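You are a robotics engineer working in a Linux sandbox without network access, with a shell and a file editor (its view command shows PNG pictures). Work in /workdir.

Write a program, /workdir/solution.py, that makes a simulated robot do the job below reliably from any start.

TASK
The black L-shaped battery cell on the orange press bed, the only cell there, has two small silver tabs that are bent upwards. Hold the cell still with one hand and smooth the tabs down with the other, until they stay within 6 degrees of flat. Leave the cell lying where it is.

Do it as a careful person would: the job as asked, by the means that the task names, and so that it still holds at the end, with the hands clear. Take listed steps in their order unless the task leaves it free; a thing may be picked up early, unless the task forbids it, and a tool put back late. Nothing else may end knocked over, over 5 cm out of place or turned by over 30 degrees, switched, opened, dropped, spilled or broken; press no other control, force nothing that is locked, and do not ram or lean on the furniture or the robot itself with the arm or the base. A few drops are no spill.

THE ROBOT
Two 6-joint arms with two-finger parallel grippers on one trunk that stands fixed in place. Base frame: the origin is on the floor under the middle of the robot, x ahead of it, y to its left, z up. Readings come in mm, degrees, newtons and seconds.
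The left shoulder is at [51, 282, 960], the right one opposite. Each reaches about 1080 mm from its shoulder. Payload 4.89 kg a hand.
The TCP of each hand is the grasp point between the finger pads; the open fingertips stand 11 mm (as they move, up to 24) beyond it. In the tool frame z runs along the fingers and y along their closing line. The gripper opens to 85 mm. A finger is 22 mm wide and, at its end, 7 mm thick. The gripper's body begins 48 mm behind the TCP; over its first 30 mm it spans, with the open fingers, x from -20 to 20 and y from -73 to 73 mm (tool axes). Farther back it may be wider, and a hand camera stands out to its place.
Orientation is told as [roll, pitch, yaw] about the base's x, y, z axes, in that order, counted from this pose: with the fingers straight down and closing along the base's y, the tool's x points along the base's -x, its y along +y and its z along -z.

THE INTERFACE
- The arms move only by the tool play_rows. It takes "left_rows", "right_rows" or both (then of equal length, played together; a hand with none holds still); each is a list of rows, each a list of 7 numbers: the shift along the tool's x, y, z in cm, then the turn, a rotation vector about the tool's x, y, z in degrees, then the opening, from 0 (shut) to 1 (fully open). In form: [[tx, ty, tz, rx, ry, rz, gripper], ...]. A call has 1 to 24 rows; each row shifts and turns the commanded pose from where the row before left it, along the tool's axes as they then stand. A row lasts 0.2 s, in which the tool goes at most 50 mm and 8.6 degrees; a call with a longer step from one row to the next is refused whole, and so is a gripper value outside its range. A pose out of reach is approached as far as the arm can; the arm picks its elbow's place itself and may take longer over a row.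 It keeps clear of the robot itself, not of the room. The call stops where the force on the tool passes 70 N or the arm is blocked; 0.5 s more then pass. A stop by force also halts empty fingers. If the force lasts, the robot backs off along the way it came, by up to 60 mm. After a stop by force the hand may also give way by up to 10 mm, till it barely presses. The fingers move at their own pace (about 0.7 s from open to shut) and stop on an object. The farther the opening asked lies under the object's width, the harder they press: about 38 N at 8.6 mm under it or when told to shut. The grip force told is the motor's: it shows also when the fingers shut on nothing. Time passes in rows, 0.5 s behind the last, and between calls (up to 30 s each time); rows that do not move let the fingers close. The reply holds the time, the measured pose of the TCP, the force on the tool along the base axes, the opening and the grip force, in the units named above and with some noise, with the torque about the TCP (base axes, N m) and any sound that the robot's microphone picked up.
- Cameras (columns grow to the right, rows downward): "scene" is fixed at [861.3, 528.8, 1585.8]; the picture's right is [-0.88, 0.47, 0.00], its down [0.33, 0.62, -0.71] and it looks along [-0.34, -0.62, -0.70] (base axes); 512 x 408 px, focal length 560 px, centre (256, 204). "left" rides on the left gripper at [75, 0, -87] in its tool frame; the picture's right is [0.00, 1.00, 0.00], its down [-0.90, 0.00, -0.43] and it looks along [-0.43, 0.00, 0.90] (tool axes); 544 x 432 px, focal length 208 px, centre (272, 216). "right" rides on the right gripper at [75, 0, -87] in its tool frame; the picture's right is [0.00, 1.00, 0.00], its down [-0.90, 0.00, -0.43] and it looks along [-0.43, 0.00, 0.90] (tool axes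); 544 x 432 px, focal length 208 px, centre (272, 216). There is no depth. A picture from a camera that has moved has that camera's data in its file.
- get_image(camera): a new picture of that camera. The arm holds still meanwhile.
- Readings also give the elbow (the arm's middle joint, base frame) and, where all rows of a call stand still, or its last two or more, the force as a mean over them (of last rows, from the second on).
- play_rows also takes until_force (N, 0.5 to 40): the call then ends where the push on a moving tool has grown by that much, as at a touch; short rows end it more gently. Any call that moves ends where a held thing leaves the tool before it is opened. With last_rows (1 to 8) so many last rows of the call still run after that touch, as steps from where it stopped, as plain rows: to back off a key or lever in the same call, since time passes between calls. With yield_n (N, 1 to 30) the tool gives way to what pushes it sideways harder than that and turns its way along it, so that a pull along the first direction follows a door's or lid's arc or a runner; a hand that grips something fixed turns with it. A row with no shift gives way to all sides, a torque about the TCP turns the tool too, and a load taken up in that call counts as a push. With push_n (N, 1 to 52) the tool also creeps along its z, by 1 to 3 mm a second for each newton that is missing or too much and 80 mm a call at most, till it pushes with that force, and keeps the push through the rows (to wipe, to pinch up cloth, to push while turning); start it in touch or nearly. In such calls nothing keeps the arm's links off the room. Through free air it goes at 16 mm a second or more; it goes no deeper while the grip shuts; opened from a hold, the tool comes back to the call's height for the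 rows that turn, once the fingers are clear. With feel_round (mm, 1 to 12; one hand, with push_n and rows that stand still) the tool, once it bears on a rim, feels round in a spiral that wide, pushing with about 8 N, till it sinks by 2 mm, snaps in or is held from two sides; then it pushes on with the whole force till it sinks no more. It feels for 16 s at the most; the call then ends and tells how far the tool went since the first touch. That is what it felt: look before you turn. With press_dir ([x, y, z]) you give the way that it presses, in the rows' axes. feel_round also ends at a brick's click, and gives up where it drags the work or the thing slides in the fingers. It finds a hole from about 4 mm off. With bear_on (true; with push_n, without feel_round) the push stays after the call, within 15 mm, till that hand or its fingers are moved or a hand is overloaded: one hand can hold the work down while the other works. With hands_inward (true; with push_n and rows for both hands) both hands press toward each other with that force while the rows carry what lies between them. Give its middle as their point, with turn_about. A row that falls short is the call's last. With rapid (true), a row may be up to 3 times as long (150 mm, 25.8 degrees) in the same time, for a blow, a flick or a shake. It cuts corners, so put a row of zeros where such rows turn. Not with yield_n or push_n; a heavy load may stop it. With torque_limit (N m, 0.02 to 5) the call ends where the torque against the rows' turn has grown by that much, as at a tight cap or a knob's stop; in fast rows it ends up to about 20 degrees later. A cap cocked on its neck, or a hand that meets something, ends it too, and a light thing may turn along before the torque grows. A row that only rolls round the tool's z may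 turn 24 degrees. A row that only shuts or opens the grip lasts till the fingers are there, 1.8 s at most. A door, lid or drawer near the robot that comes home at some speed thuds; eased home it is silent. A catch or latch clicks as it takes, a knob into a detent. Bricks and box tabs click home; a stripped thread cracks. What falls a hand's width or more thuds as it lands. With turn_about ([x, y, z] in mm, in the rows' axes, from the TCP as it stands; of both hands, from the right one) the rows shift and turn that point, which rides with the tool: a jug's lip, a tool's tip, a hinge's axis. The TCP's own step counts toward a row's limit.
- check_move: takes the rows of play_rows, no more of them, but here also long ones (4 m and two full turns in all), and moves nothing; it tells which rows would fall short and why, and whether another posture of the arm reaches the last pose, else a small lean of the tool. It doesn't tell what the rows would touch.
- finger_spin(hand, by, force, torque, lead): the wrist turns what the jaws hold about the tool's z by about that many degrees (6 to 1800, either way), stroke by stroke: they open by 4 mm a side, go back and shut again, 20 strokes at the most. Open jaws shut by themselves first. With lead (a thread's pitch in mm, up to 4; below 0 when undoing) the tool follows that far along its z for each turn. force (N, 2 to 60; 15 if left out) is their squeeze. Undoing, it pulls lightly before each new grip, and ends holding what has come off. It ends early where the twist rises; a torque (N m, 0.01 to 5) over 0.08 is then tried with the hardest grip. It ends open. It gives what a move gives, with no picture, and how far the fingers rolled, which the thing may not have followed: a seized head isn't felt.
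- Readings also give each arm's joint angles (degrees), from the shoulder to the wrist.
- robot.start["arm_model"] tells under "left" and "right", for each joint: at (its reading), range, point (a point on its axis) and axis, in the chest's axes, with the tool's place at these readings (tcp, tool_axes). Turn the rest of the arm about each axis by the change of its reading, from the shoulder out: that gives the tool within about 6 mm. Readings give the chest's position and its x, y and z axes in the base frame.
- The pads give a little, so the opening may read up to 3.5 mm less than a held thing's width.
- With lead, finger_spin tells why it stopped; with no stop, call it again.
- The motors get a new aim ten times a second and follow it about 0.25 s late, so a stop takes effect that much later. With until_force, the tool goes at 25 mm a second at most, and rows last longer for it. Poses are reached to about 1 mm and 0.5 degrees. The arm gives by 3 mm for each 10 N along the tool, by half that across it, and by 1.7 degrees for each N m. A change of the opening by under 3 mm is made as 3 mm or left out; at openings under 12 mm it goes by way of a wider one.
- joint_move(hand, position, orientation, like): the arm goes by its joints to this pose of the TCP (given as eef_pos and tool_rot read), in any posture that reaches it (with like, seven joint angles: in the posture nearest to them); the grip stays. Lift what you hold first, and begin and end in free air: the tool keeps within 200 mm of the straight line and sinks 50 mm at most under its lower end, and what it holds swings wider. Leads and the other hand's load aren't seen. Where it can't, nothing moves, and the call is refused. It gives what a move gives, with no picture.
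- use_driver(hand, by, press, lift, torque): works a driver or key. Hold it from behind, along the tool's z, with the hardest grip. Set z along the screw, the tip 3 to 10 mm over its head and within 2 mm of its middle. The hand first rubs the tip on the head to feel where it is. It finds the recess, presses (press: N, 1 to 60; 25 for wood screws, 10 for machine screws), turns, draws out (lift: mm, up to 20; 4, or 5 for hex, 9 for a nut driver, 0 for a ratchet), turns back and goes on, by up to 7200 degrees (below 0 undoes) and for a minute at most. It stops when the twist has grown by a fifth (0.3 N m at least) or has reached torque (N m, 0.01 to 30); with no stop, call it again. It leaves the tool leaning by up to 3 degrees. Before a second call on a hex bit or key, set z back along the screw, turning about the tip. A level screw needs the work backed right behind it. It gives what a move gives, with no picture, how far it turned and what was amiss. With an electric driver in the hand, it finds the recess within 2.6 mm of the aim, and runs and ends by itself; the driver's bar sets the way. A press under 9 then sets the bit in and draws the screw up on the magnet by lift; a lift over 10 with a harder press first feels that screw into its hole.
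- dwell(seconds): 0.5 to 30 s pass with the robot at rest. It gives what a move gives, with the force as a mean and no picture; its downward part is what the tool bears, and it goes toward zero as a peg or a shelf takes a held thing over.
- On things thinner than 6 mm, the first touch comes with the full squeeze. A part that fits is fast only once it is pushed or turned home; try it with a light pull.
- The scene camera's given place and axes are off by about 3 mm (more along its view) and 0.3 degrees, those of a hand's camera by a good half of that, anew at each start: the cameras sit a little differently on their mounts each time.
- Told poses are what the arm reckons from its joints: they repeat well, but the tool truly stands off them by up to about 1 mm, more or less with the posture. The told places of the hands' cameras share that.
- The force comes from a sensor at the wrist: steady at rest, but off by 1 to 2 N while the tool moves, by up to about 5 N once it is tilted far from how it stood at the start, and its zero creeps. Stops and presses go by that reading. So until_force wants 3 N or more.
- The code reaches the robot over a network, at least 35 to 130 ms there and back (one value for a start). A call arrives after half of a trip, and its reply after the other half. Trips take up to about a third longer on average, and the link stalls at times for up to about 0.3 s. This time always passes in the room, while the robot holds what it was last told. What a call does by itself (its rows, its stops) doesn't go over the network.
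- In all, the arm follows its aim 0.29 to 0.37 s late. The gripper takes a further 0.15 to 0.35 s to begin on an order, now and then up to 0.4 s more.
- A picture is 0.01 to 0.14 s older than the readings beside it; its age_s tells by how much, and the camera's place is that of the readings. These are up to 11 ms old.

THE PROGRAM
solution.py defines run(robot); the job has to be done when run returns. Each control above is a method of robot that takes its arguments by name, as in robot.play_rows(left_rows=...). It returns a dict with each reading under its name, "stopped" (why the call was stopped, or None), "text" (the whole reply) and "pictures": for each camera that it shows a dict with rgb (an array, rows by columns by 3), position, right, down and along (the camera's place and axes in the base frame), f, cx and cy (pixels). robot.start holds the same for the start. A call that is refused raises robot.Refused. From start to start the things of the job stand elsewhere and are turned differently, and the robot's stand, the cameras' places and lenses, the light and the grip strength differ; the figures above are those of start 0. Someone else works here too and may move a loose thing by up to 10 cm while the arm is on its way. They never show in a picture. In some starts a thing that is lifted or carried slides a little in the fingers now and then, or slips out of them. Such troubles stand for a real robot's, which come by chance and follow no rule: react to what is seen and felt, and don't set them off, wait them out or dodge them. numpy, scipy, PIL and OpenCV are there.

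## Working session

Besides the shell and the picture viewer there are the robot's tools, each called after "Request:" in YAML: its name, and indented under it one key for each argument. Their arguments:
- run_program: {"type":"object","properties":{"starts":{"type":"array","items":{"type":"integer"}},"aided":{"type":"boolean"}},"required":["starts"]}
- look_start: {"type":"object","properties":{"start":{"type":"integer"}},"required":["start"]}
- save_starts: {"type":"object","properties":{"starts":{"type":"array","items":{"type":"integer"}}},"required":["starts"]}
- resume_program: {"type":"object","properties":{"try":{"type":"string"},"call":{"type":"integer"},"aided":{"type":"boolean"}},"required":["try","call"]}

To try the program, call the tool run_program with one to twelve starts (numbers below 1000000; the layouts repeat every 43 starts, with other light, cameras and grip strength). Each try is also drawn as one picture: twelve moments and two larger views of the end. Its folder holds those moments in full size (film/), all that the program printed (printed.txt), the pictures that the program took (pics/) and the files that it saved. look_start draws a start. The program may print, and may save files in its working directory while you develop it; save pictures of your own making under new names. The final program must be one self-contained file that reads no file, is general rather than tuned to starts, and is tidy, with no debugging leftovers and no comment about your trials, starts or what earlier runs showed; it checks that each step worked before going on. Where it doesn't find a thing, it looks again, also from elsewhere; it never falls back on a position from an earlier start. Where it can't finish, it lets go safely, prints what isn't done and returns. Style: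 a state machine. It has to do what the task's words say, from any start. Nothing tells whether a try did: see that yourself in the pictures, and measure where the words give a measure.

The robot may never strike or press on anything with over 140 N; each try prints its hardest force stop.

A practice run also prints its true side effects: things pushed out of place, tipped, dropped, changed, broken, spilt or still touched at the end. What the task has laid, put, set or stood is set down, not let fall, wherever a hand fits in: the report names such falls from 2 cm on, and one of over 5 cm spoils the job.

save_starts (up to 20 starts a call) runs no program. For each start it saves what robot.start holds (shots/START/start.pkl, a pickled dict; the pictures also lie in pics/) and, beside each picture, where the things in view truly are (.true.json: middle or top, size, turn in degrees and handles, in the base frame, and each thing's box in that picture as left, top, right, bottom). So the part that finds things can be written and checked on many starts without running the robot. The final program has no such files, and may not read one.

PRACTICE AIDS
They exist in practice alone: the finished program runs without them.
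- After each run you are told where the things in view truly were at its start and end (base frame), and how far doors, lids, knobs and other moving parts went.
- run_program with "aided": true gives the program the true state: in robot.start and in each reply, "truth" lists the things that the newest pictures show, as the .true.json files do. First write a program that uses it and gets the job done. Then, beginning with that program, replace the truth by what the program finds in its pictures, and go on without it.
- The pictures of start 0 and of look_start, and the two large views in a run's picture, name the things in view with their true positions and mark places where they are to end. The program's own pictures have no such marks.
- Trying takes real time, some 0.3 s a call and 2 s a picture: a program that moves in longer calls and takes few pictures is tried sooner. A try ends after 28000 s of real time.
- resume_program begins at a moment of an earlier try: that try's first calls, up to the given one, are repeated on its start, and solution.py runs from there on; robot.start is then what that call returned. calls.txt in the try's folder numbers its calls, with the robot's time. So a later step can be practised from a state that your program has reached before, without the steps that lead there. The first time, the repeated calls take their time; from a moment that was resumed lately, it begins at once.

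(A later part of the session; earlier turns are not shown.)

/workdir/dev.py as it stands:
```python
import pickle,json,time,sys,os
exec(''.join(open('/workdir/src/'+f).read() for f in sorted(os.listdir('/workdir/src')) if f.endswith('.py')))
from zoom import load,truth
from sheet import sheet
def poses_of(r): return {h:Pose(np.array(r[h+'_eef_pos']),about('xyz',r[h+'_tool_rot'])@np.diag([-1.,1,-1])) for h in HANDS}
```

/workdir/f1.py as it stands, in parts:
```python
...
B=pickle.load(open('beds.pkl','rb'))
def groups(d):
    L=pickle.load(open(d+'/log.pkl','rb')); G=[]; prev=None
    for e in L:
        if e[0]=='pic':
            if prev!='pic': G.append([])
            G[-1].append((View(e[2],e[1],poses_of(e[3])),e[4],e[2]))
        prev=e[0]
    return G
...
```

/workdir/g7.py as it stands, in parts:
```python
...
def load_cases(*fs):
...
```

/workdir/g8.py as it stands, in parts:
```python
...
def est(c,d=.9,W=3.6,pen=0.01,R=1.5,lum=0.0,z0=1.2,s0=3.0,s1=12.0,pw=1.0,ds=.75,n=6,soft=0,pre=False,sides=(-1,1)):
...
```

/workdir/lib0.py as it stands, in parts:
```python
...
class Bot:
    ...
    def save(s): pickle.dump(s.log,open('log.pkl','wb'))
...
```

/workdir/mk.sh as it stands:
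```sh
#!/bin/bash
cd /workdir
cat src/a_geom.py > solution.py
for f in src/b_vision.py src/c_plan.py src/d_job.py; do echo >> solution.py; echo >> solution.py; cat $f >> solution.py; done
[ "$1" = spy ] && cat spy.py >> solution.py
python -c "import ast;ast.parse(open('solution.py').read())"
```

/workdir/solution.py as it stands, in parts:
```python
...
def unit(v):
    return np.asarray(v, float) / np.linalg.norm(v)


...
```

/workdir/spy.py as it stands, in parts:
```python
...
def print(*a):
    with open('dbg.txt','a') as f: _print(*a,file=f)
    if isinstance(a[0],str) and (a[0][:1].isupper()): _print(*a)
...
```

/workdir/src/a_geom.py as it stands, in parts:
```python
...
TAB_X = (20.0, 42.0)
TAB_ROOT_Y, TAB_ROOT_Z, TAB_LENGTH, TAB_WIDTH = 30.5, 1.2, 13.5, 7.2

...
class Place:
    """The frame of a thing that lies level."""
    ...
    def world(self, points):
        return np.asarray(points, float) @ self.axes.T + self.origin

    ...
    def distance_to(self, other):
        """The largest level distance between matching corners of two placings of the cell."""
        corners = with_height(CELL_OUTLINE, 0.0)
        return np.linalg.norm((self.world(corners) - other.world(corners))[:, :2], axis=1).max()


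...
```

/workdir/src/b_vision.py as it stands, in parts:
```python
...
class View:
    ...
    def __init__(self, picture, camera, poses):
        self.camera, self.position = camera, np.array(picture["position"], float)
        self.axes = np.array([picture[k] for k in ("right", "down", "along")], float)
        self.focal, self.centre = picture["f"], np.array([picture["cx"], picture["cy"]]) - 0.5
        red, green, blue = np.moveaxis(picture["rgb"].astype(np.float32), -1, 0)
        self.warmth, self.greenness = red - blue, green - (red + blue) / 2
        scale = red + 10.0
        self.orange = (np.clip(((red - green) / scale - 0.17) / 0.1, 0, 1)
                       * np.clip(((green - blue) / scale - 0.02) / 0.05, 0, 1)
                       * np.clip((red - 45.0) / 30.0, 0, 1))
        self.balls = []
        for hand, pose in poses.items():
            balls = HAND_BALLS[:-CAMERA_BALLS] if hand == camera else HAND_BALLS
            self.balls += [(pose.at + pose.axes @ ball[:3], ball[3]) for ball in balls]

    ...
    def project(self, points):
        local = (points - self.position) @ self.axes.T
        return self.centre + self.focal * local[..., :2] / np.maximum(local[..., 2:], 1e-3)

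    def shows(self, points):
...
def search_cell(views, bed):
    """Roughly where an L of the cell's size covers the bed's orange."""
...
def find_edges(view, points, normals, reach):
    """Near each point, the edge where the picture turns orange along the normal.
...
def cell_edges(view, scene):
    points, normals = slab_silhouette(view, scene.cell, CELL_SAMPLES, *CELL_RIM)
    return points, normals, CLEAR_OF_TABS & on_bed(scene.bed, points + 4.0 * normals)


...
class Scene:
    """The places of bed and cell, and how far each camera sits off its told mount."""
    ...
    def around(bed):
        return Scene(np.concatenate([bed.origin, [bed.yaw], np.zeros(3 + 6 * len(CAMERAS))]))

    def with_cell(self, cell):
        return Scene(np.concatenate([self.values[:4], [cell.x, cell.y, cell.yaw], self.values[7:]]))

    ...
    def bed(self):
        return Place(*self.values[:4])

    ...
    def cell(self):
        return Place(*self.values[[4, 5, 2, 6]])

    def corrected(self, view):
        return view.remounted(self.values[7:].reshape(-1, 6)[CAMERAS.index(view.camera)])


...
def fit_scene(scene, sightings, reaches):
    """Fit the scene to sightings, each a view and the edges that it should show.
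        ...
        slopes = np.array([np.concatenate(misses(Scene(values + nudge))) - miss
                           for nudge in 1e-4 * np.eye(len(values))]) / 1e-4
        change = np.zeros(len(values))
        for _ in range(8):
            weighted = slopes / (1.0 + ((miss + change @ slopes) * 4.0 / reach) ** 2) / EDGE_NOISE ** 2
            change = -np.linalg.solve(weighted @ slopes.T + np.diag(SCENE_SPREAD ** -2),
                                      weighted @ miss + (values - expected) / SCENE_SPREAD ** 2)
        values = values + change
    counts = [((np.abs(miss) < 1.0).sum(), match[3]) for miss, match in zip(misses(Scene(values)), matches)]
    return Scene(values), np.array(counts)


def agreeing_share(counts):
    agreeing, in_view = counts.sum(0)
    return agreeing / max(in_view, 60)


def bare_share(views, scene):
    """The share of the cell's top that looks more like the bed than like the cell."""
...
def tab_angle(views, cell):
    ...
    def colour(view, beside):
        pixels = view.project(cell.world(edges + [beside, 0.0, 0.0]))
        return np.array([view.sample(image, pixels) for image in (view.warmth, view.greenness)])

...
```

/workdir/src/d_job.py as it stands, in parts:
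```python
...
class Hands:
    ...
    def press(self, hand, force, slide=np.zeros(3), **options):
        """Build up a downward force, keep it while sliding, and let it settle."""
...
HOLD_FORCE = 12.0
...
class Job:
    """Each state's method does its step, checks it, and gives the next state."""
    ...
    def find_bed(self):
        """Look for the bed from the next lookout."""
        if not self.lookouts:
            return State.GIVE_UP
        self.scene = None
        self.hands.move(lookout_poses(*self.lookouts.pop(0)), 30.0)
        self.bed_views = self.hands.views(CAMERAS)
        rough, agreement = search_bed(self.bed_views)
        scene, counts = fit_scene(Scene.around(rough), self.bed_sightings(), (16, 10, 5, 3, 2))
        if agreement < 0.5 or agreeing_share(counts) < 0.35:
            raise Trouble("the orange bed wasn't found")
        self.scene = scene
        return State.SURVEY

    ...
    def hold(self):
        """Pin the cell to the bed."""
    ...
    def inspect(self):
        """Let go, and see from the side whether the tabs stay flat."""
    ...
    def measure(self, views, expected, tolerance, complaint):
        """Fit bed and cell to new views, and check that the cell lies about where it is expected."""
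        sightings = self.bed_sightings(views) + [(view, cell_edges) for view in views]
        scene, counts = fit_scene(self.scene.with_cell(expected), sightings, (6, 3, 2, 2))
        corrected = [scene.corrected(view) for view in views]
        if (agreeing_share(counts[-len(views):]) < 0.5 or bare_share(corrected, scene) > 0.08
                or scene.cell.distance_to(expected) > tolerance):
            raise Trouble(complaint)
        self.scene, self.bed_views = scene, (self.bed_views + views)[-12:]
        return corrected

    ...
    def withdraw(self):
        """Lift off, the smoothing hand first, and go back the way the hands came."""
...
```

View /workdir/v/a.png

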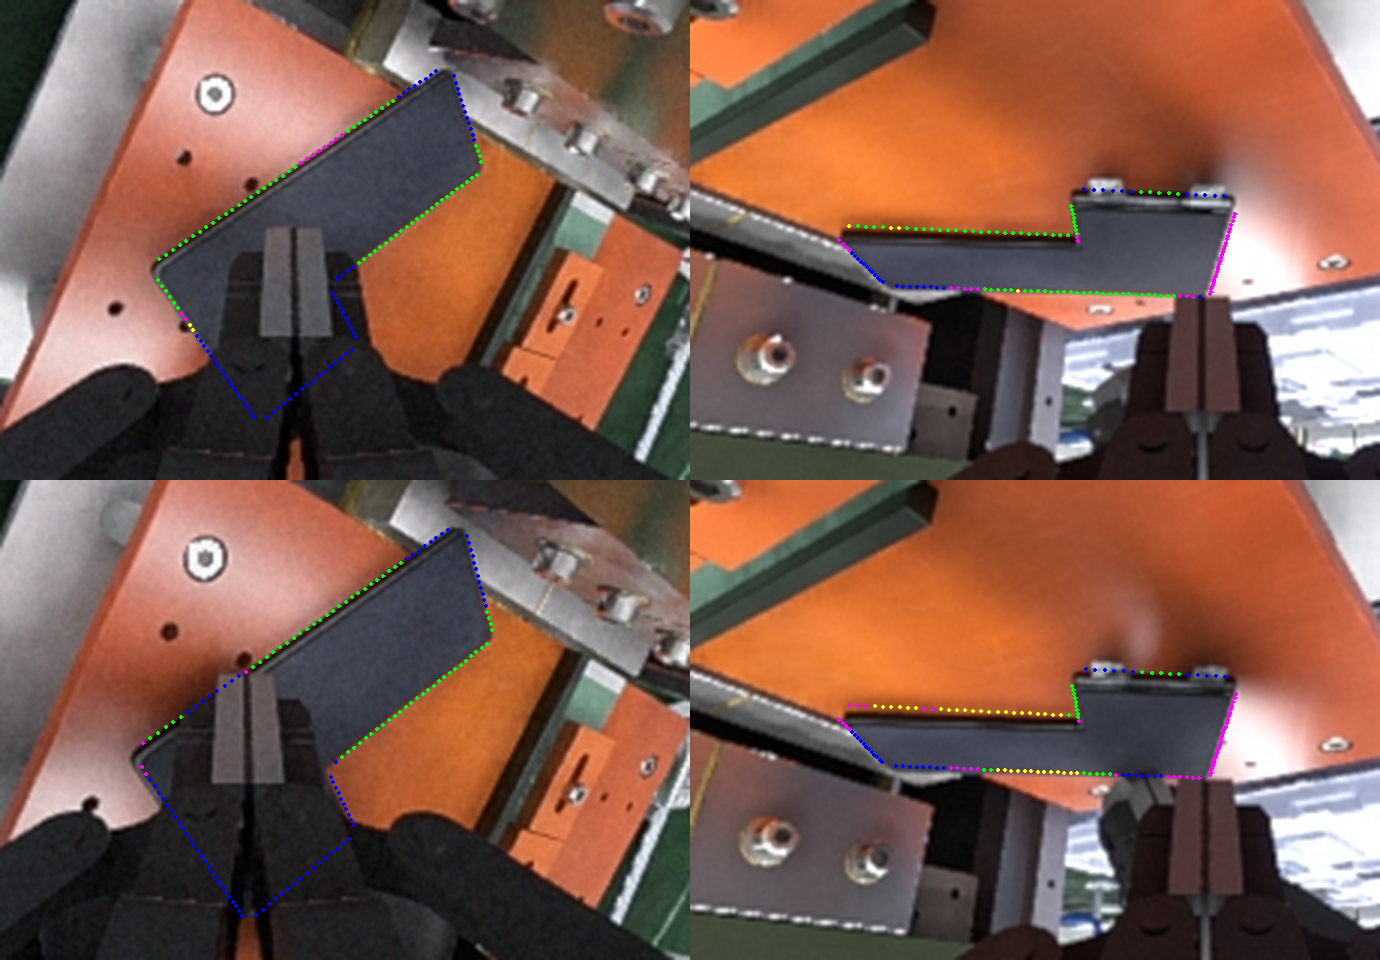

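```bash
cd /workdir; python - <<'E'
def sub(f,a,b):
    t=open(f).read(); assert t.count(a)==1,(f,a,t.count(a)); open(f,'w').write(t.replace(a,b))
V='src/b_vision.py'; A='src/a_geom.py'
sub(A,"30.5, 1.2, 13.5, 7.2","30.5, 1.4, 13.5, 7.2")
sub(V,'''        self.warmth, self.greenness = red - blue, green - (red + blue) / 2
''','''        self.warmth = red - blue
        self.colours = (self.warmth, green - (red + blue) / 2, (red + green + blue) / 6)
''')
sub(V,"for image in (view.warmth, view.greenness)]","for image in view.colours]")
E
cat > h1.py <<'E'
from f1 import *
import multiprocessing as mp
def stats(sc,old,V,exp):
    S=[(v,bed_edges) for v in old+V]+[(v,cell_edges) for v in V]
    s2,n=fit_scene(sc.with_cell(exp),S,(6,3,2,2)); W=[s2.corrected(v) for v in V]; M=[]; per=[]
    for v in W:
        pts,nor,use=cell_edges(v,s2); px,ac,found=find_edges(v,pts,nor,2); use=use&v.shows(pts)
        m=np.abs(((v.project(pts)-px)*ac).sum(1)); m[~found]=9; M+=list(m[use]); per.append((m[use]<1).sum()/max(use.sum(),60))
    M=np.array(M)
    return s2,[(M<t).sum()/max(len(M),60) for t in (1,1.5,2)]+[bare_share(W,s2),s2.cell.distance_to(exp),max(per)]
def one(d):
    rng=np.random.default_rng(0)
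    s=int(d.split('start')[1]); G=groups(d); old=[x[0] for x in G[0]]; T=[];F=[]
    sc,n=fit_scene(Scene.around(Place(*B[s%43],875,0)),[(v,bed_edges) for v in old],(8,4,2))
    for k,g in enumerate(G[1:6]):
        V=[x[0] for x in g]
        if len(g)==1: break
        if len(g)==3:
            sc,_=fit_scene(sc,[(v,bed_edges) for v in old+V],(8,4,2))
            sc=sc.with_cell(search_cell([sc.corrected(v) for v in V],sc.bed))
        s2,st=stats(sc,old,V,sc.cell); T.append([s,k+1]+st)
        if len(g)==2:
            c=s2.cell
            for j in range(4):
                a=rng.uniform(0,6.28) if j>1 else np.radians(c.yaw)+rng.integers(4)*np.pi/2; r=rng.uniform(8,25) if j<3 else rng.uniform(25,80)
                e=Place(c.x+r*np.cos(a),c.y+r*np.sin(a),c.z,c.yaw+(rng.normal()*10 if j>1 else 0))
                s3,st=stats(sc,old,V,e); F.append([s,k+1]+st+[s3.cell.distance_to(c)])
        sc=s2; old=(old+V)[-12:]
    return T,F
if __name__=='__main__':
    D=sorted(d for pat in sys.argv[1:] for d in glob.glob(pat) if os.path.exists(d+'/log.pkl'))
    with mp.Pool(2) as p: R=p.map(one,D)
    T=np.array([t for r in R for t in r[0]]); F=np.array([t for r in R for t in r[1]]); pickle.dump((T,F),open('h1.pkl','wb'))
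    np.set_printoptions(precision=2)
    print(len(T),'true; worst'); print(T[np.argsort(T[:,2])[:8]]); print('bare',np.sort(T[:,5])[-5:],'dist',np.sort(T[T[:,1]>1,6])[-5:])
    F=F[F[:,-1]>3]; print(len(F),'moved and not refound'); K=F[(F[:,5]<=.08)&(F[:,6]<=6)]; print(len(K)); print(K[np.argsort(-K[:,4])[:12]])
E
export OMP_NUM_THREADS=1 OPENBLAS_NUM_THREADS=1; time python h1.py 'runs/01[678]_*'
```

```text
103 true; worst
[[145.     4.     0.48   0.63   0.68   0.     1.27   0.94]
 [145.     3.     0.69   0.72   0.72   0.     0.8    0.84]
 [ 47.     4.     0.72   0.74   0.76   0.     1.8    0.73]
 [ 88.     4.     0.74   0.75   0.75   0.     0.13   0.8 ]
 [ 97.     4.     0.77   0.77   0.77   0.     0.3    1.  ]
 [ 89.     1.     0.78   0.78   0.78   0.     5.79   1.  ]
 [ 97.     3.     0.79   0.79   0.79   0.     0.44   0.99]
 [ 87.     4.     0.79   0.82   0.85   0.     0.54   0.85]]
bare [0. 0. 0. 0. 0.] dist [2.13 2.4  4.04 5.75 6.  ]
188 moved and not refound
10
[[ 96.     4.     0.62   0.63   0.63   0.06   0.05   0.7   15.21]
 [ 88.     2.     0.56   0.59   0.6    0.04   2.07   0.61  10.76]
 [ 47.     4.     0.48   0.49   0.52   0.01   5.68   0.49   9.52]
 [ 88.     3.     0.47   0.48   0.5    0.08   4.82   0.47  17.43]
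 [145.     4.     0.27   0.4    0.45   0.02   0.1    0.67  15.19]
 [ 47.     2.     0.37   0.38   0.39   0.06   1.97   0.45  10.67]
 [ 87.     5.     0.33   0.34   0.34   0.01   0.93   0.32  19.76]
 [ 87.     5.     0.31   0.33   0.33   0.01   1.02   0.3   20.45]
 [ 87.     2.     0.3    0.31   0.32   0.     4.     0.34  22.11]
 [ 97.     3.     0.     0.     0.     0.07   0.     0.    75.66]]
real	0m39.835s
user	1m12.924s
sys	0m0.678s
```

```bash
cd /workdir; python - <<'E'
def sub(f,a,b):
    t=open(f).read(); assert t.count(a)==1,(f,a,t.count(a)); open(f,'w').write(t.replace(a,b))
V='src/b_vision.py'; J='src/d_job.py'
sub(V,"(np.abs(miss) < 1.0).sum()","(np.abs(miss) < 1.5).sum()")
sub(J,"bare_share(corrected, scene) > 0.08","bare_share(corrected, scene) > 0.03")
sub(J,"agreeing_share(counts) < 0.35","agreeing_share(counts) < 0.4")
E
cat > spy2.py <<'E'

# ---- development: measure the unsmoothed tabs, then displace the cell behind the program's back
_approach=Job.approach
def _ap(s):
    if not getattr(s,'did',False):
        s.did=True
        try: s.inspect()
        except Trouble as t: print('Before:',t)
        s.withdraw()
        keep=(s.scene,list(s.bed_views))
        _approach(s); s.hold()
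        d=s.scene.bed.origin+[-10,50,0]-s.scene.cell.origin; d[2]=0; d=unit(d)*(14 if round(s.scene.cell.yaw)%2 else 28)
        s.hands.press(s.plan.holder,HOLD_FORCE,d,bear_on=True); print('Moved',d)
        s.withdraw(); s.scene,s.bed_views=keep
    return _approach(s)
Job.approach=_ap
E
./mk.sh spy; cat spy2.py >> solution.py
```

```text
(no output)
```

Request:
run_program:
  starts: [150,151,152,153]

```text
start 150: the program ran to its end; ended at 133 s after 99 calls; force stops 0; side effects: none; picture: runs/019_start150/film.png
truly, at the start (base frame, mm): battery cell middle [756.0, -5.0, 877.0], turned 31.0 degrees; cell tabs middle [763.0, 42.0, 878.0], turned to 18.0 degrees (shut 0.0, open 20.0); battery cell middle [680.0, 199.0, 862.0], turned -89.0 degrees; battery cell middle [677.0, 322.0, 862.0], turned -89.0 degrees; cell tabs middle [714.0, 293.0, 863.0], turned to 17.4 degrees (shut 0.0, open 20.0); cell tabs middle [718.0, 169.0, 863.0], turned to 12.7 degrees (shut 0.0, open 20.0); cell tray middle [776.0, 263.0, 861.0], turned -89.0 degrees; battery cell middle [776.0, 325.0, 862.0], turned -88.0 degrees; cell tray middle [776.0, 263.0, 852.0], turned -89.0 degrees; cell tray middle [776.0, 263.0, 842.0], turned -89.0 degrees; cell tray middle [776.0, 263.0, 833.0], turned -89.0 degrees; cell tabs middle [813.0, 295.0, 863.0], turned to 17.4 degrees (shut 0.0, open 20.0); cell tray middle [776.0, 263.0, 823.0], turned -89.0 degrees; cell tray middle [776.0, 263.0, 814.0], turned -89.0 degrees; cell tray middle [776.0, 263.0, 804.0], turned -89.0 degrees; green press button middle [718.0, -110.0, 836.0], slid to -0.0 (shut 0.0, open 3.0)
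truly, at the end (base frame, mm): battery cell middle [767.0, 1.0, 877.0], turned 31.0 degrees; cell tabs middle [774.0, 49.0, 877.0], turned to 4.6 degrees (shut 0.0, open 20.0); cell tabs middle [718.0, 169.0, 863.0], turned to 12.7 degrees (shut 0.0, open 20.0); battery cell middle [680.0, 199.0, 862.0], turned -89.0 degrees; green press button middle [718.0, -110.0, 836.0], slid to -0.0 (shut 0.0, open 3.0); counter reset button middle [721.0, -58.0, 836.0], slid to -0.0 (shut 0.0, open 2.0); press ram middle [879.0, -50.0, 931.0], slid to 0.0 (shut 0.0, open 10.0); press power switch middle [698.0, -120.0, 789.0], turned to 22.0 degrees (shut -22.0, open 22.0); cell tray middle [776.0, 263.0, 861.0], turned -89.0 degrees; cell tray middle [776.0, 263.0, 852.0], turned -89.0 degrees; battery cell middle [878.0, 203.0, 862.0], turned -89.0 degrees; cell tray middle [776.0, 263.0, 842.0], turned -89.0 degrees; battery cell middle [677.0, 322.0, 862.0], turned -89.0 degrees; cell tray middle [776.0, 263.0, 833.0], turned -89.0 degrees; cell tray middle [776.0, 263.0, 823.0], turned -89.0 degrees; battery cell middle [776.0, 325.0, 862.0], turned -88.0 degrees
truly, parts that move: cell tabs turns from 0 (shut) to 20 (open) degrees: 18 at the start, 17.9 to 18 on the way, 17.9 at the end; cell tabs turns from 0 (shut) to 20 (open) degrees: 17.4 at the start, 17.4 to 17.4 on the way, 17.4 at the end; cell tabs turns from 0 (shut) to 20 (open) degrees: 12.7 at the start, 12.7 to 12.7 on the way, 12.7 at the end; cell tabs turns from 0 (shut) to 20 (open) degrees: 17.4 at the start, 17.4 to 17.4 on the way, 17.4 at the end; green press button slides from 0 (shut) to 3 (open) mm: -0 at the start, -0 to -0 on the way, -0 at the end; press ram slides from 0 (shut) to 10 (open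) mm: 0 at the start, 0 to 0 on the way, 0 at the end; press power switch turns from -22 (shut) to 22 (open) degrees: 22 at the start, 22 to 22 on the way, 22 at the end; counter reset button slides from 0 (shut) to 2 (open) mm: -0 at the start, -0 to -0 on the way, -0 at the end
Before: the tabs still rise by 18.0 degrees
Moved [12.   7.1  0. ]
APPROACH: the cell is no longer where it was
Done: the tabs stay at 4.5 degrees.

start 151: the program ran to its end; ended at 120 s after 98 calls; force stops 0; side effects: none; picture: runs/019_start151/film.png
truly, at the start (base frame, mm): battery cell middle [785.0, 10.0, 877.0], turned 162.0 degrees; cell tabs middle [744.0, -16.0, 878.0], turned to 18.0 degrees (shut 0.0, open 20.0); battery cell middle [680.0, 199.0, 862.0], turned -89.0 degrees; battery cell middle [677.0, 322.0, 862.0], turned -89.0 degrees; cell tabs middle [718.0, 169.0, 863.0], turned to 12.7 degrees (shut 0.0, open 20.0); cell tabs middle [714.0, 293.0, 863.0], turned to 17.4 degrees (shut 0.0, open 20.0); cell tray middle [776.0, 263.0, 861.0], turned -89.0 degrees; battery cell middle [776.0, 325.0, 862.0], turned -88.0 degrees; cell tray middle [776.0, 263.0, 852.0], turned -89.0 degrees; cell tray middle [776.0, 263.0, 842.0], turned -89.0 degrees; cell tray middle [776.0, 263.0, 833.0], turned -89.0 degrees; cell tabs middle [813.0, 295.0, 863.0], turned to 17.4 degrees (shut 0.0, open 20.0); cell tray middle [776.0, 263.0, 823.0], turned -89.0 degrees; green press button middle [718.0, -110.0, 836.0], slid to -0.0 (shut 0.0, open 3.0); cell tray middle [776.0, 263.0, 814.0], turned -89.0 degrees; cell tray middle [776.0, 263.0, 804.0], turned -89.0 degrees
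truly, at the end (base frame, mm): battery cell middle [761.0, -2.0, 877.0], turned 162.0 degrees; cell tabs middle [720.0, -28.0, 877.0], turned to 4.6 degrees (shut 0.0, open 20.0); cell tabs middle [718.0, 169.0, 863.0], turned to 12.7 degrees (shut 0.0, open 20.0); battery cell middle [680.0, 199.0, 862.0], turned -89.0 degrees; green press button middle [718.0, -110.0, 836.0], slid to -0.0 (shut 0.0, open 3.0); counter reset button middle [721.0, -58.0, 836.0], slid to -0.0 (shut 0.0, open 2.0); press ram middle [879.0, -50.0, 931.0], slid to 0.0 (shut 0.0, open 10.0); press power switch middle [698.0, -120.0, 789.0], turned to 22.0 degrees (shut -22.0, open 22.0); cell tray middle [776.0, 263.0, 861.0], turned -89.0 degrees; cell tray middle [776.0, 263.0, 852.0], turned -89.0 degrees; battery cell middle [878.0, 203.0, 862.0], turned -89.0 degrees; cell tray middle [776.0, 263.0, 842.0], turned -89.0 degrees; battery cell middle [677.0, 322.0, 862.0], turned -89.0 degrees; cell tray middle [776.0, 263.0, 833.0], turned -89.0 degrees; cell tray middle [776.0, 263.0, 823.0], turned -89.0 degrees; battery cell middle [776.0, 325.0, 862.0], turned -88.0 degrees
truly, parts that move: cell tabs turns from 0 (shut) to 20 (open) degrees: 18 at the start, 17.9 to 18 on the way, 17.9 at the end; cell tabs turns from 0 (shut) to 20 (open) degrees: 12.7 at the start, 12.7 to 12.7 on the way, 12.7 at the end; cell tabs turns from 0 (shut) to 20 (open) degrees: 17.4 at the start, 17.4 to 17.4 on the way, 17.4 at the end; cell tabs turns from 0 (shut) to 20 (open) degrees: 17.4 at the start, 17.4 to 17.4 on the way, 17.4 at the end; green press button slides from 0 (shut) to 3 (open) mm: -0 at the start, -0 to -0 on the way, -0 at the end; press ram slides from 0 (shut) to 10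 (open) mm: 0 at the start, 0 to 0 on the way, 0 at the end; press power switch turns from -22 (shut) to 22 (open) degrees: 22 at the start, 22 to 22 on the way, 22 at the end; counter reset button slides from 0 (shut) to 2 (open) mm: -0 at the start, -0 to -0 on the way, -0 at the end
Before: the tabs still rise by 18.0 degrees
Moved [-25.  -12.5   0. ]
APPROACH: the cell is no longer where it was
Done: the tabs stay at 4.0 degrees.

start 152: the program ran to its end; ended at 131 s after 99 calls; force stops 0; side effects: none; picture: runs/019_start152/film.png
truly, at the start (base frame, mm): battery cell middle [744.0, -51.0, 877.0], turned -175.0 degrees; cell tabs middle [717.0, -91.0, 878.0], turned to 18.0 degrees (shut 0.0, open 20.0); battery cell middle [680.0, 149.0, 862.0], turned -89.0 degrees; battery cell middle [677.0, 272.0, 862.0], turned -89.0 degrees; cell tabs middle [718.0, 119.0, 863.0], turned to 12.7 degrees (shut 0.0, open 20.0); digital caliper middle [743.0, -490.0, 763.0], turned -167.0 degrees; cell tabs middle [714.0, 243.0, 863.0], turned to 17.4 degrees (shut 0.0, open 20.0); caliper thumb wheel middle [789.0, -484.0, 766.0], turned to 38.2 degrees (shut 0.0, open 360.0); green press button middle [718.0, -160.0, 836.0], slid to -0.0 (shut 0.0, open 3.0); caliper slider middle [833.0, -486.0, 769.0], slid to 4.0 (shut 0.0, open 190.0); 4 mm hex key middle [837.0, -357.0, 762.0], turned 33.0 degrees; cell tray middle [776.0, 213.0, 861.0], turned -89.0 degrees; press power switch middle [698.0, -170.0, 789.0], turned to 22.0 degrees (shut -22.0, open 22.0); battery cell middle [776.0, 275.0, 862.0], turned -88.0 degrees; cell tray middle [776.0, 213.0, 852.0], turned -89.0 degrees; cell tray middle [776.0, 213.0, 842.0], turned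 -89.0 degrees
truly, at the end (base frame, mm): battery cell middle [758.0, -51.0, 877.0], turned -175.0 degrees; cell tabs middle [731.0, -91.0, 877.0], turned to 4.6 degrees (shut 0.0, open 20.0); cell tabs middle [718.0, 119.0, 863.0], turned to 12.7 degrees (shut 0.0, open 20.0); battery cell middle [680.0, 149.0, 862.0], turned -89.0 degrees; green press button middle [718.0, -160.0, 836.0], slid to -0.0 (shut 0.0, open 3.0); counter reset button middle [721.0, -108.0, 836.0], slid to -0.0 (shut 0.0, open 2.0); press ram middle [879.0, -100.0, 931.0], slid to 0.0 (shut 0.0, open 10.0); press power switch middle [698.0, -170.0, 789.0], turned to 22.0 degrees (shut -22.0, open 22.0); cell tray middle [776.0, 213.0, 861.0], turned -89.0 degrees; cell tray middle [776.0, 213.0, 852.0], turned -89.0 degrees; battery cell middle [877.0, 153.0, 862.0], turned -89.0 degrees; cell tray middle [776.0, 213.0, 842.0], turned -89.0 degrees; battery cell middle [677.0, 272.0, 862.0], turned -89.0 degrees; cell tray middle [776.0, 213.0, 833.0], turned -89.0 degrees; cell tray middle [776.0, 213.0, 823.0], turned -89.0 degrees; battery cell middle [776.0, 275.0, 862.0], turned -88.0 degrees
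truly, parts that move: cell tabs turns from 0 (shut) to 20 (open) degrees: 18 at the start, 17.9 to 18 on the way, 17.9 at the end; cell tabs turns from 0 (shut) to 20 (open) degrees: 12.7 at the start, 12.7 to 12.7 on the way, 12.7 at the end; cell tabs turns from 0 (shut) to 20 (open) degrees: 17.4 at the start, 17.4 to 17.4 on the way, 17.4 at the end; caliper thumb wheel turns from 0 (shut) to 360 (open) degrees: 38.2 at the start, 38.2 to 38.2 on the way, 38.2 at the end; green press button slides from 0 (shut) to 3 (open) mm: -0 at the start, -0 to -0 on the way, -0 at the end; caliper slider slides from 0 (shut) to 190 (open) mm: 4 at the start, 4 to 4 on the way, 4 at the end; press power switch turns from -22 (shut) to 22 (open) degrees: 22 at the start, 22 to 22 on the way, 22 at the end; press ram slides from 0 (shut) to 10 (open) mm: 0 at the start, 0 to 0 on the way, 0 at the end
Before: the tabs still rise by 17.5 degrees
Moved [14.   0.7  0. ]
APPROACH: the cell is no longer where it was
Done: the tabs stay at 3.8 degrees.

start 153: the program ran to its end; ended at 120 s after 93 calls; force stops 0; side effects: none; picture: runs/019_start153/film.png
truly, at the start (base frame, mm): battery cell middle [705.0, 51.0, 877.0], turned -22.0 degrees; cell tabs middle [748.0, 73.0, 878.0], turned to 18.0 degrees (shut 0.0, open 20.0); battery cell middle [627.0, 372.0, 862.0], turned -89.0 degrees; cell tabs middle [664.0, 343.0, 863.0], turned to 17.4 degrees (shut 0.0, open 20.0); battery cell middle [726.0, 375.0, 862.0], turned -88.0 degrees; cell tray middle [726.0, 313.0, 861.0], turned -89.0 degrees; cell tabs middle [763.0, 345.0, 863.0], turned to 17.4 degrees (shut 0.0, open 20.0); cell tray middle [726.0, 313.0, 852.0], turned -89.0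 degrees; battery cell middle [630.0, 249.0, 862.0], turned -89.0 degrees; cell tray middle [726.0, 313.0, 842.0], turned -89.0 degrees; cell tray middle [726.0, 313.0, 833.0], turned -89.0 degrees; battery cell middle [825.0, 377.0, 862.0], turned -89.0 degrees; cell tabs middle [668.0, 219.0, 863.0], turned to 12.7 degrees (shut 0.0, open 20.0); cell tray middle [726.0, 313.0, 823.0], turned -89.0 degrees; cell tray middle [726.0, 313.0, 814.0], turned -89.0 degrees; cell tray middle [726.0, 313.0, 804.0], turned -89.0 degrees
truly, at the end (base frame, mm): battery cell middle [732.0, 48.0, 877.0], turned -22.0 degrees; cell tabs middle [775.0, 71.0, 877.0], turned to 4.6 degrees (shut 0.0, open 20.0); cell tabs middle [668.0, 219.0, 863.0], turned to 12.7 degrees (shut 0.0, open 20.0); battery cell middle [630.0, 249.0, 862.0], turned -89.0 degrees; green press button middle [668.0, -60.0, 836.0], slid to -0.0 (shut 0.0, open 3.0); counter reset button middle [671.0, -8.0, 836.0], slid to -0.0 (shut 0.0, open 2.0); press ram middle [829.0, 0.0, 931.0], slid to 0.0 (shut 0.0, open 10.0); press power switch middle [648.0, -70.0, 789.0], turned to 22.0 degrees (shut -22.0, open 22.0); cell tray middle [726.0, 313.0, 861.0], turned -89.0 degrees; cell tray middle [726.0, 313.0, 852.0], turned -89.0 degrees; battery cell middle [828.0, 253.0, 862.0], turned -89.0 degrees; cell tray middle [726.0, 313.0, 842.0], turned -89.0 degrees; battery cell middle [627.0, 372.0, 862.0], turned -89.0 degrees; cell tray middle [726.0, 313.0, 833.0], turned -89.0 degrees; cell tray middle [726.0, 313.0, 823.0], turned -89.0 degrees; battery cell middle [726.0, 375.0, 862.0], turned -88.0 degrees
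truly, parts that move: cell tabs turns from 0 (shut) to 20 (open) degrees: 18 at the start, 17.9 to 18 on the way, 17.9 at the end; cell tabs turns from 0 (shut) to 20 (open) degrees: 17.4 at the start, 17.4 to 17.4 on the way, 17.4 at the end; cell tabs turns from 0 (shut) to 20 (open) degrees: 17.4 at the start, 17.4 to 17.4 on the way, 17.4 at the end; cell tabs turns from 0 (shut) to 20 (open) degrees: 12.7 at the start, 12.7 to 12.7 on the way, 12.7 at the end; green press button slides from 0 (shut) to 3 (open) mm: -0 at the start, -0 to -0 on the way, -0 at the end; press ram slides from 0 (shut) to 10 (open) mm: 0 at the start, 0 to 0 on the way, 0 at the end; press power switch turns from -22 (shut) to 22 (open) degrees: 22 at the start, 22 to 22 on the way, 22 at the end; counter reset button slides from 0 (shut) to 2 (open) mm: -0 at the start, -0 to -0 on the way, -0 at the end
Before: the tabs still rise by 18.0 degrees
Moved [27.9 -2.5  0. ]
APPROACH: the cell is no longer where it was
Done: the tabs stay at 3.5 degrees.
```

```bash
cd /workdir; cat > h2.py <<'E'
from f1 import *
from PIL import Image
rows=[]
for s,c0,c1 in ((150,Place(756,-5,875,31),Place(767,1,875,31)),(151,Place(785,10,875,162),Place(761,-2,875,162)),(153,Place(705,51,875,-22),Place(732,48,875,-22))):
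    G=[g for g in groups(f'runs/019_start{s}') if len(g)==1]; row=[]
    for g,c in ((G[0],c0),(G[-6],c1)):
        v,_,p=g[0]; x,y=v.project(c.world([31,34,0])).astype(int)
        row.append(np.array(Image.fromarray(p['rgb'][y-30:y+30,x-40:x+40]).resize((400,300),Image.LANCZOS)))
    rows.append(np.vstack(row))
Image.fromarray(np.hstack(rows)).save('v/a.png')
E
python h2.py; grep -h "parts that move" -r runs/016_start79/*.txt | head -2
```

```text
(no output)
```

View /workdir/v/a.png

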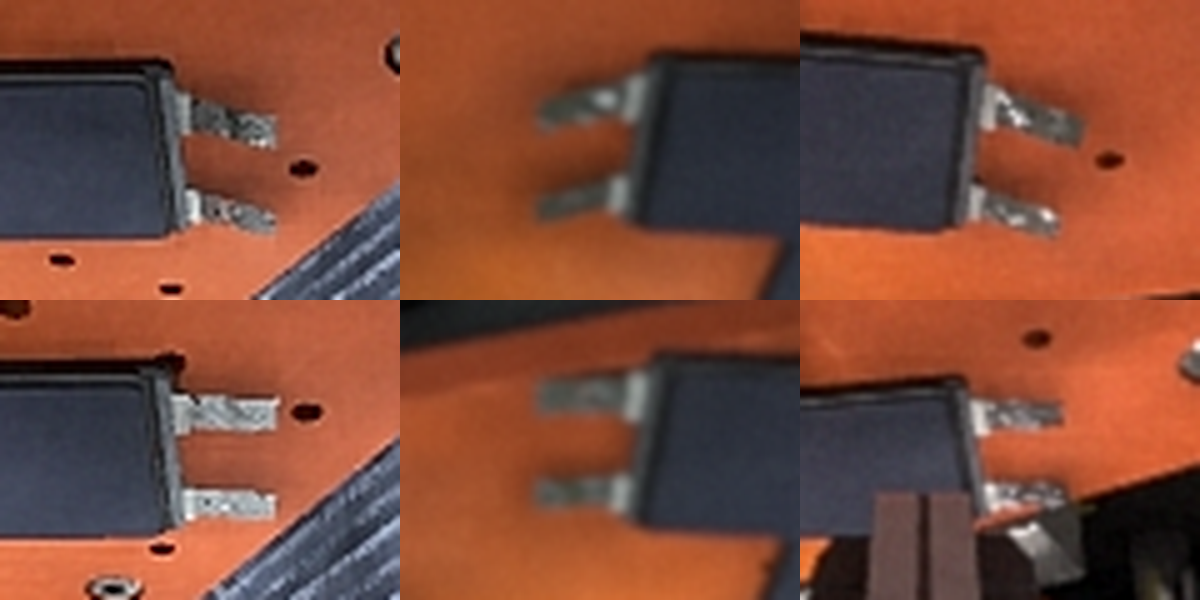

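```bash
cd /workdir; export OMP_NUM_THREADS=1 OPENBLAS_NUM_THREADS=1; python g6.py insp_d.pkl 'runs/019_*' >/dev/null; cat > h3.py <<'E'
from g8 import *
C=load_cases('insp_c.pkl')+load_cases('insp_d.pkl')[1::2]; print([c[0][-3:] for c in C])
for kw in [dict(z0=z,pen=p,lum=l) for l in (.35,.5) for p in (0,.01,.03) for z in (1.2,1.3,1.4)]:
    er=np.array([est(c,**kw)[0] for c in C])-4.6
    print(kw,er,'mean %.2f sd %.2f max %.1f'%(er.mean(),er.std(),er.max()))
E
python h3.py; python -m pyflakes solution.py 2>&1 | head; awk 'length>110{print FILENAME": "FNR": "length}' src/*.py
```

```text
['135', '137', '137', '137', '142', '143', '143', '144', '145', '147', '148', '150', '151', '152', '153']
{'z0': 1.2, 'pen': 0, 'lum': 0.35} [-0.9  0.9  0.4  0.9 -0.3  0.9  0.7 -0.1 -0.9  0.2 -0.1  0.2  2.4 -0.6  1.2] mean 0.32 sd 0.84 max 2.4
{'z0': 1.3, 'pen': 0, 'lum': 0.35} [-1.1  0.7  0.4  0.9 -0.3  0.7  0.7 -0.3 -1.1 -0.1 -0.1  0.2  2.4 -0.3  0.9] mean 0.22 sd 0.85 max 2.4
{'z0': 1.4, 'pen': 0, 'lum': 0.35} [-1.1  0.4  0.7  1.2 -0.6  0.9  0.4 -0.1 -1.1 -0.3 -0.3 -0.1  2.2 -0.3  0.7] mean 0.15 sd 0.85 max 2.2
{'z0': 1.2, 'pen': 0.01, 'lum': 0.35} [-0.3  1.4  0.9  0.9 -0.3  1.4  1.4  0.4 -0.3  0.2 -0.1  0.7  0.4 -0.1  0.2] mean 0.43 sd 0.62 max 1.4
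{'z0': 1.3, 'pen': 0.01, 'lum': 0.35} [-0.6  1.2  0.9  1.4 -0.3  1.2  1.2  0.2 -0.3 -0.1 -0.1  0.4  0.2 -0.3 -0.3] mean 0.28 sd 0.66 max 1.4
{'z0': 1.4, 'pen': 0.01, 'lum': 0.35} [-0.6  0.4  0.7  1.2 -0.6  0.9  0.9 -0.1 -0.6 -0.3 -0.3 -0.1 -0.1 -0.9 -1.1] mean -0.05 sd 0.67 max 1.2
{'z0': 1.2, 'pen': 0.03, 'lum': 0.35} [-0.3  1.4  1.7  1.4 -0.3  1.9  1.9  0.9  0.7  0.2 -0.1  0.7 -1.3 -0.1 -0.9] mean 0.50 sd 0.99 max 1.9
{'z0': 1.3, 'pen': 0.03, 'lum': 0.35} [-0.6  1.2  1.4  1.4 -0.3  1.2  1.7  0.7  0.2 -0.1 -0.9  0.4 -1.3 -0.3 -1.3] mean 0.20 sd 0.98 max 1.7
{'z0': 1.4, 'pen': 0.03, 'lum': 0.35} [-0.6  0.9  0.7  1.2 -0.6  0.9  0.9  0.4 -0.1 -0.9 -0.9  0.4 -2.1 -0.9 -1.6] mean -0.15 sd 0.97 max 1.2
{'z0': 1.2, 'pen': 0, 'lum': 0.5} [-0.9  0.9  0.4  0.4 -0.6  0.4  0.4 -0.1 -1.1 -0.3 -0.6 -0.1  2.4 -0.6  0.7] mean 0.08 sd 0.84 max 2.4
{'z0': 1.3, 'pen': 0, 'lum': 0.5} [-0.6  0.7  0.2  0.4 -0.9  0.7  0.7 -0.3 -1.3 -0.1 -0.1  0.2  2.4 -0.9  0.4] mean 0.08 sd 0.86 max 2.4
{'z0': 1.4, 'pen': 0, 'lum': 0.5} [-0.9  0.4  0.7  0.7 -0.3  0.4  0.4 -0.6 -1.3 -0.3 -0.3  0.2  2.2 -0.9  0.7] mean 0.05 sd 0.83 max 2.2
{'z0': 1.2, 'pen': 0.01, 'lum': 0.5} [-0.3  0.9  0.9  0.9 -0.1  0.9  0.9  0.4 -0.6 -0.3 -0.1  0.4  0.4 -0.1 -0.1] mean 0.27 sd 0.52 max 0.9
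{'z0': 1.3, 'pen': 0.01, 'lum': 0.5} [-0.6  0.7  0.7  0.9 -0.3  0.7  0.7  0.2 -0.9 -0.1 -0.1  0.2  0.2 -0.3 -0.6] mean 0.07 sd 0.53 max 0.9
{'z0': 1.4, 'pen': 0.01, 'lum': 0.5} [-0.9  0.4  0.7  0.7 -0.3  0.4  0.4  0.2 -0.9 -0.3 -0.9  0.2 -0.6 -0.9 -0.9] mean -0.18 sd 0.58 max 0.7
{'z0': 1.2, 'pen': 0.03, 'lum': 0.5} [ 0.2  1.4  0.9  1.4 -0.1  1.4  1.4  0.9  0.4  0.2 -0.1  0.9 -1.3 -0.1 -1.1] mean 0.42 sd 0.85 max 1.4
{'z0': 1.3, 'pen': 0.03, 'lum': 0.5} [-0.6  1.2  0.7  1.4 -0.3  1.2  1.2  0.7  0.4 -0.6 -0.9  0.7 -1.8 -0.3 -1.1] mean 0.10 sd 0.95 max 1.4
{'z0': 1.4, 'pen': 0.03, 'lum': 0.5} [-0.9  0.4  0.7  1.2 -0.9  0.9  1.2  0.4 -0.3 -0.9 -0.9  0.2 -2.1 -0.9 -1.8] mean -0.25 sd 0.99 max 1.2
python3.13: No module named pyflakes
src/b_vision.py: 264: 111
src/d_job.py: 147: 118
src/d_job.py: 226: 115
```

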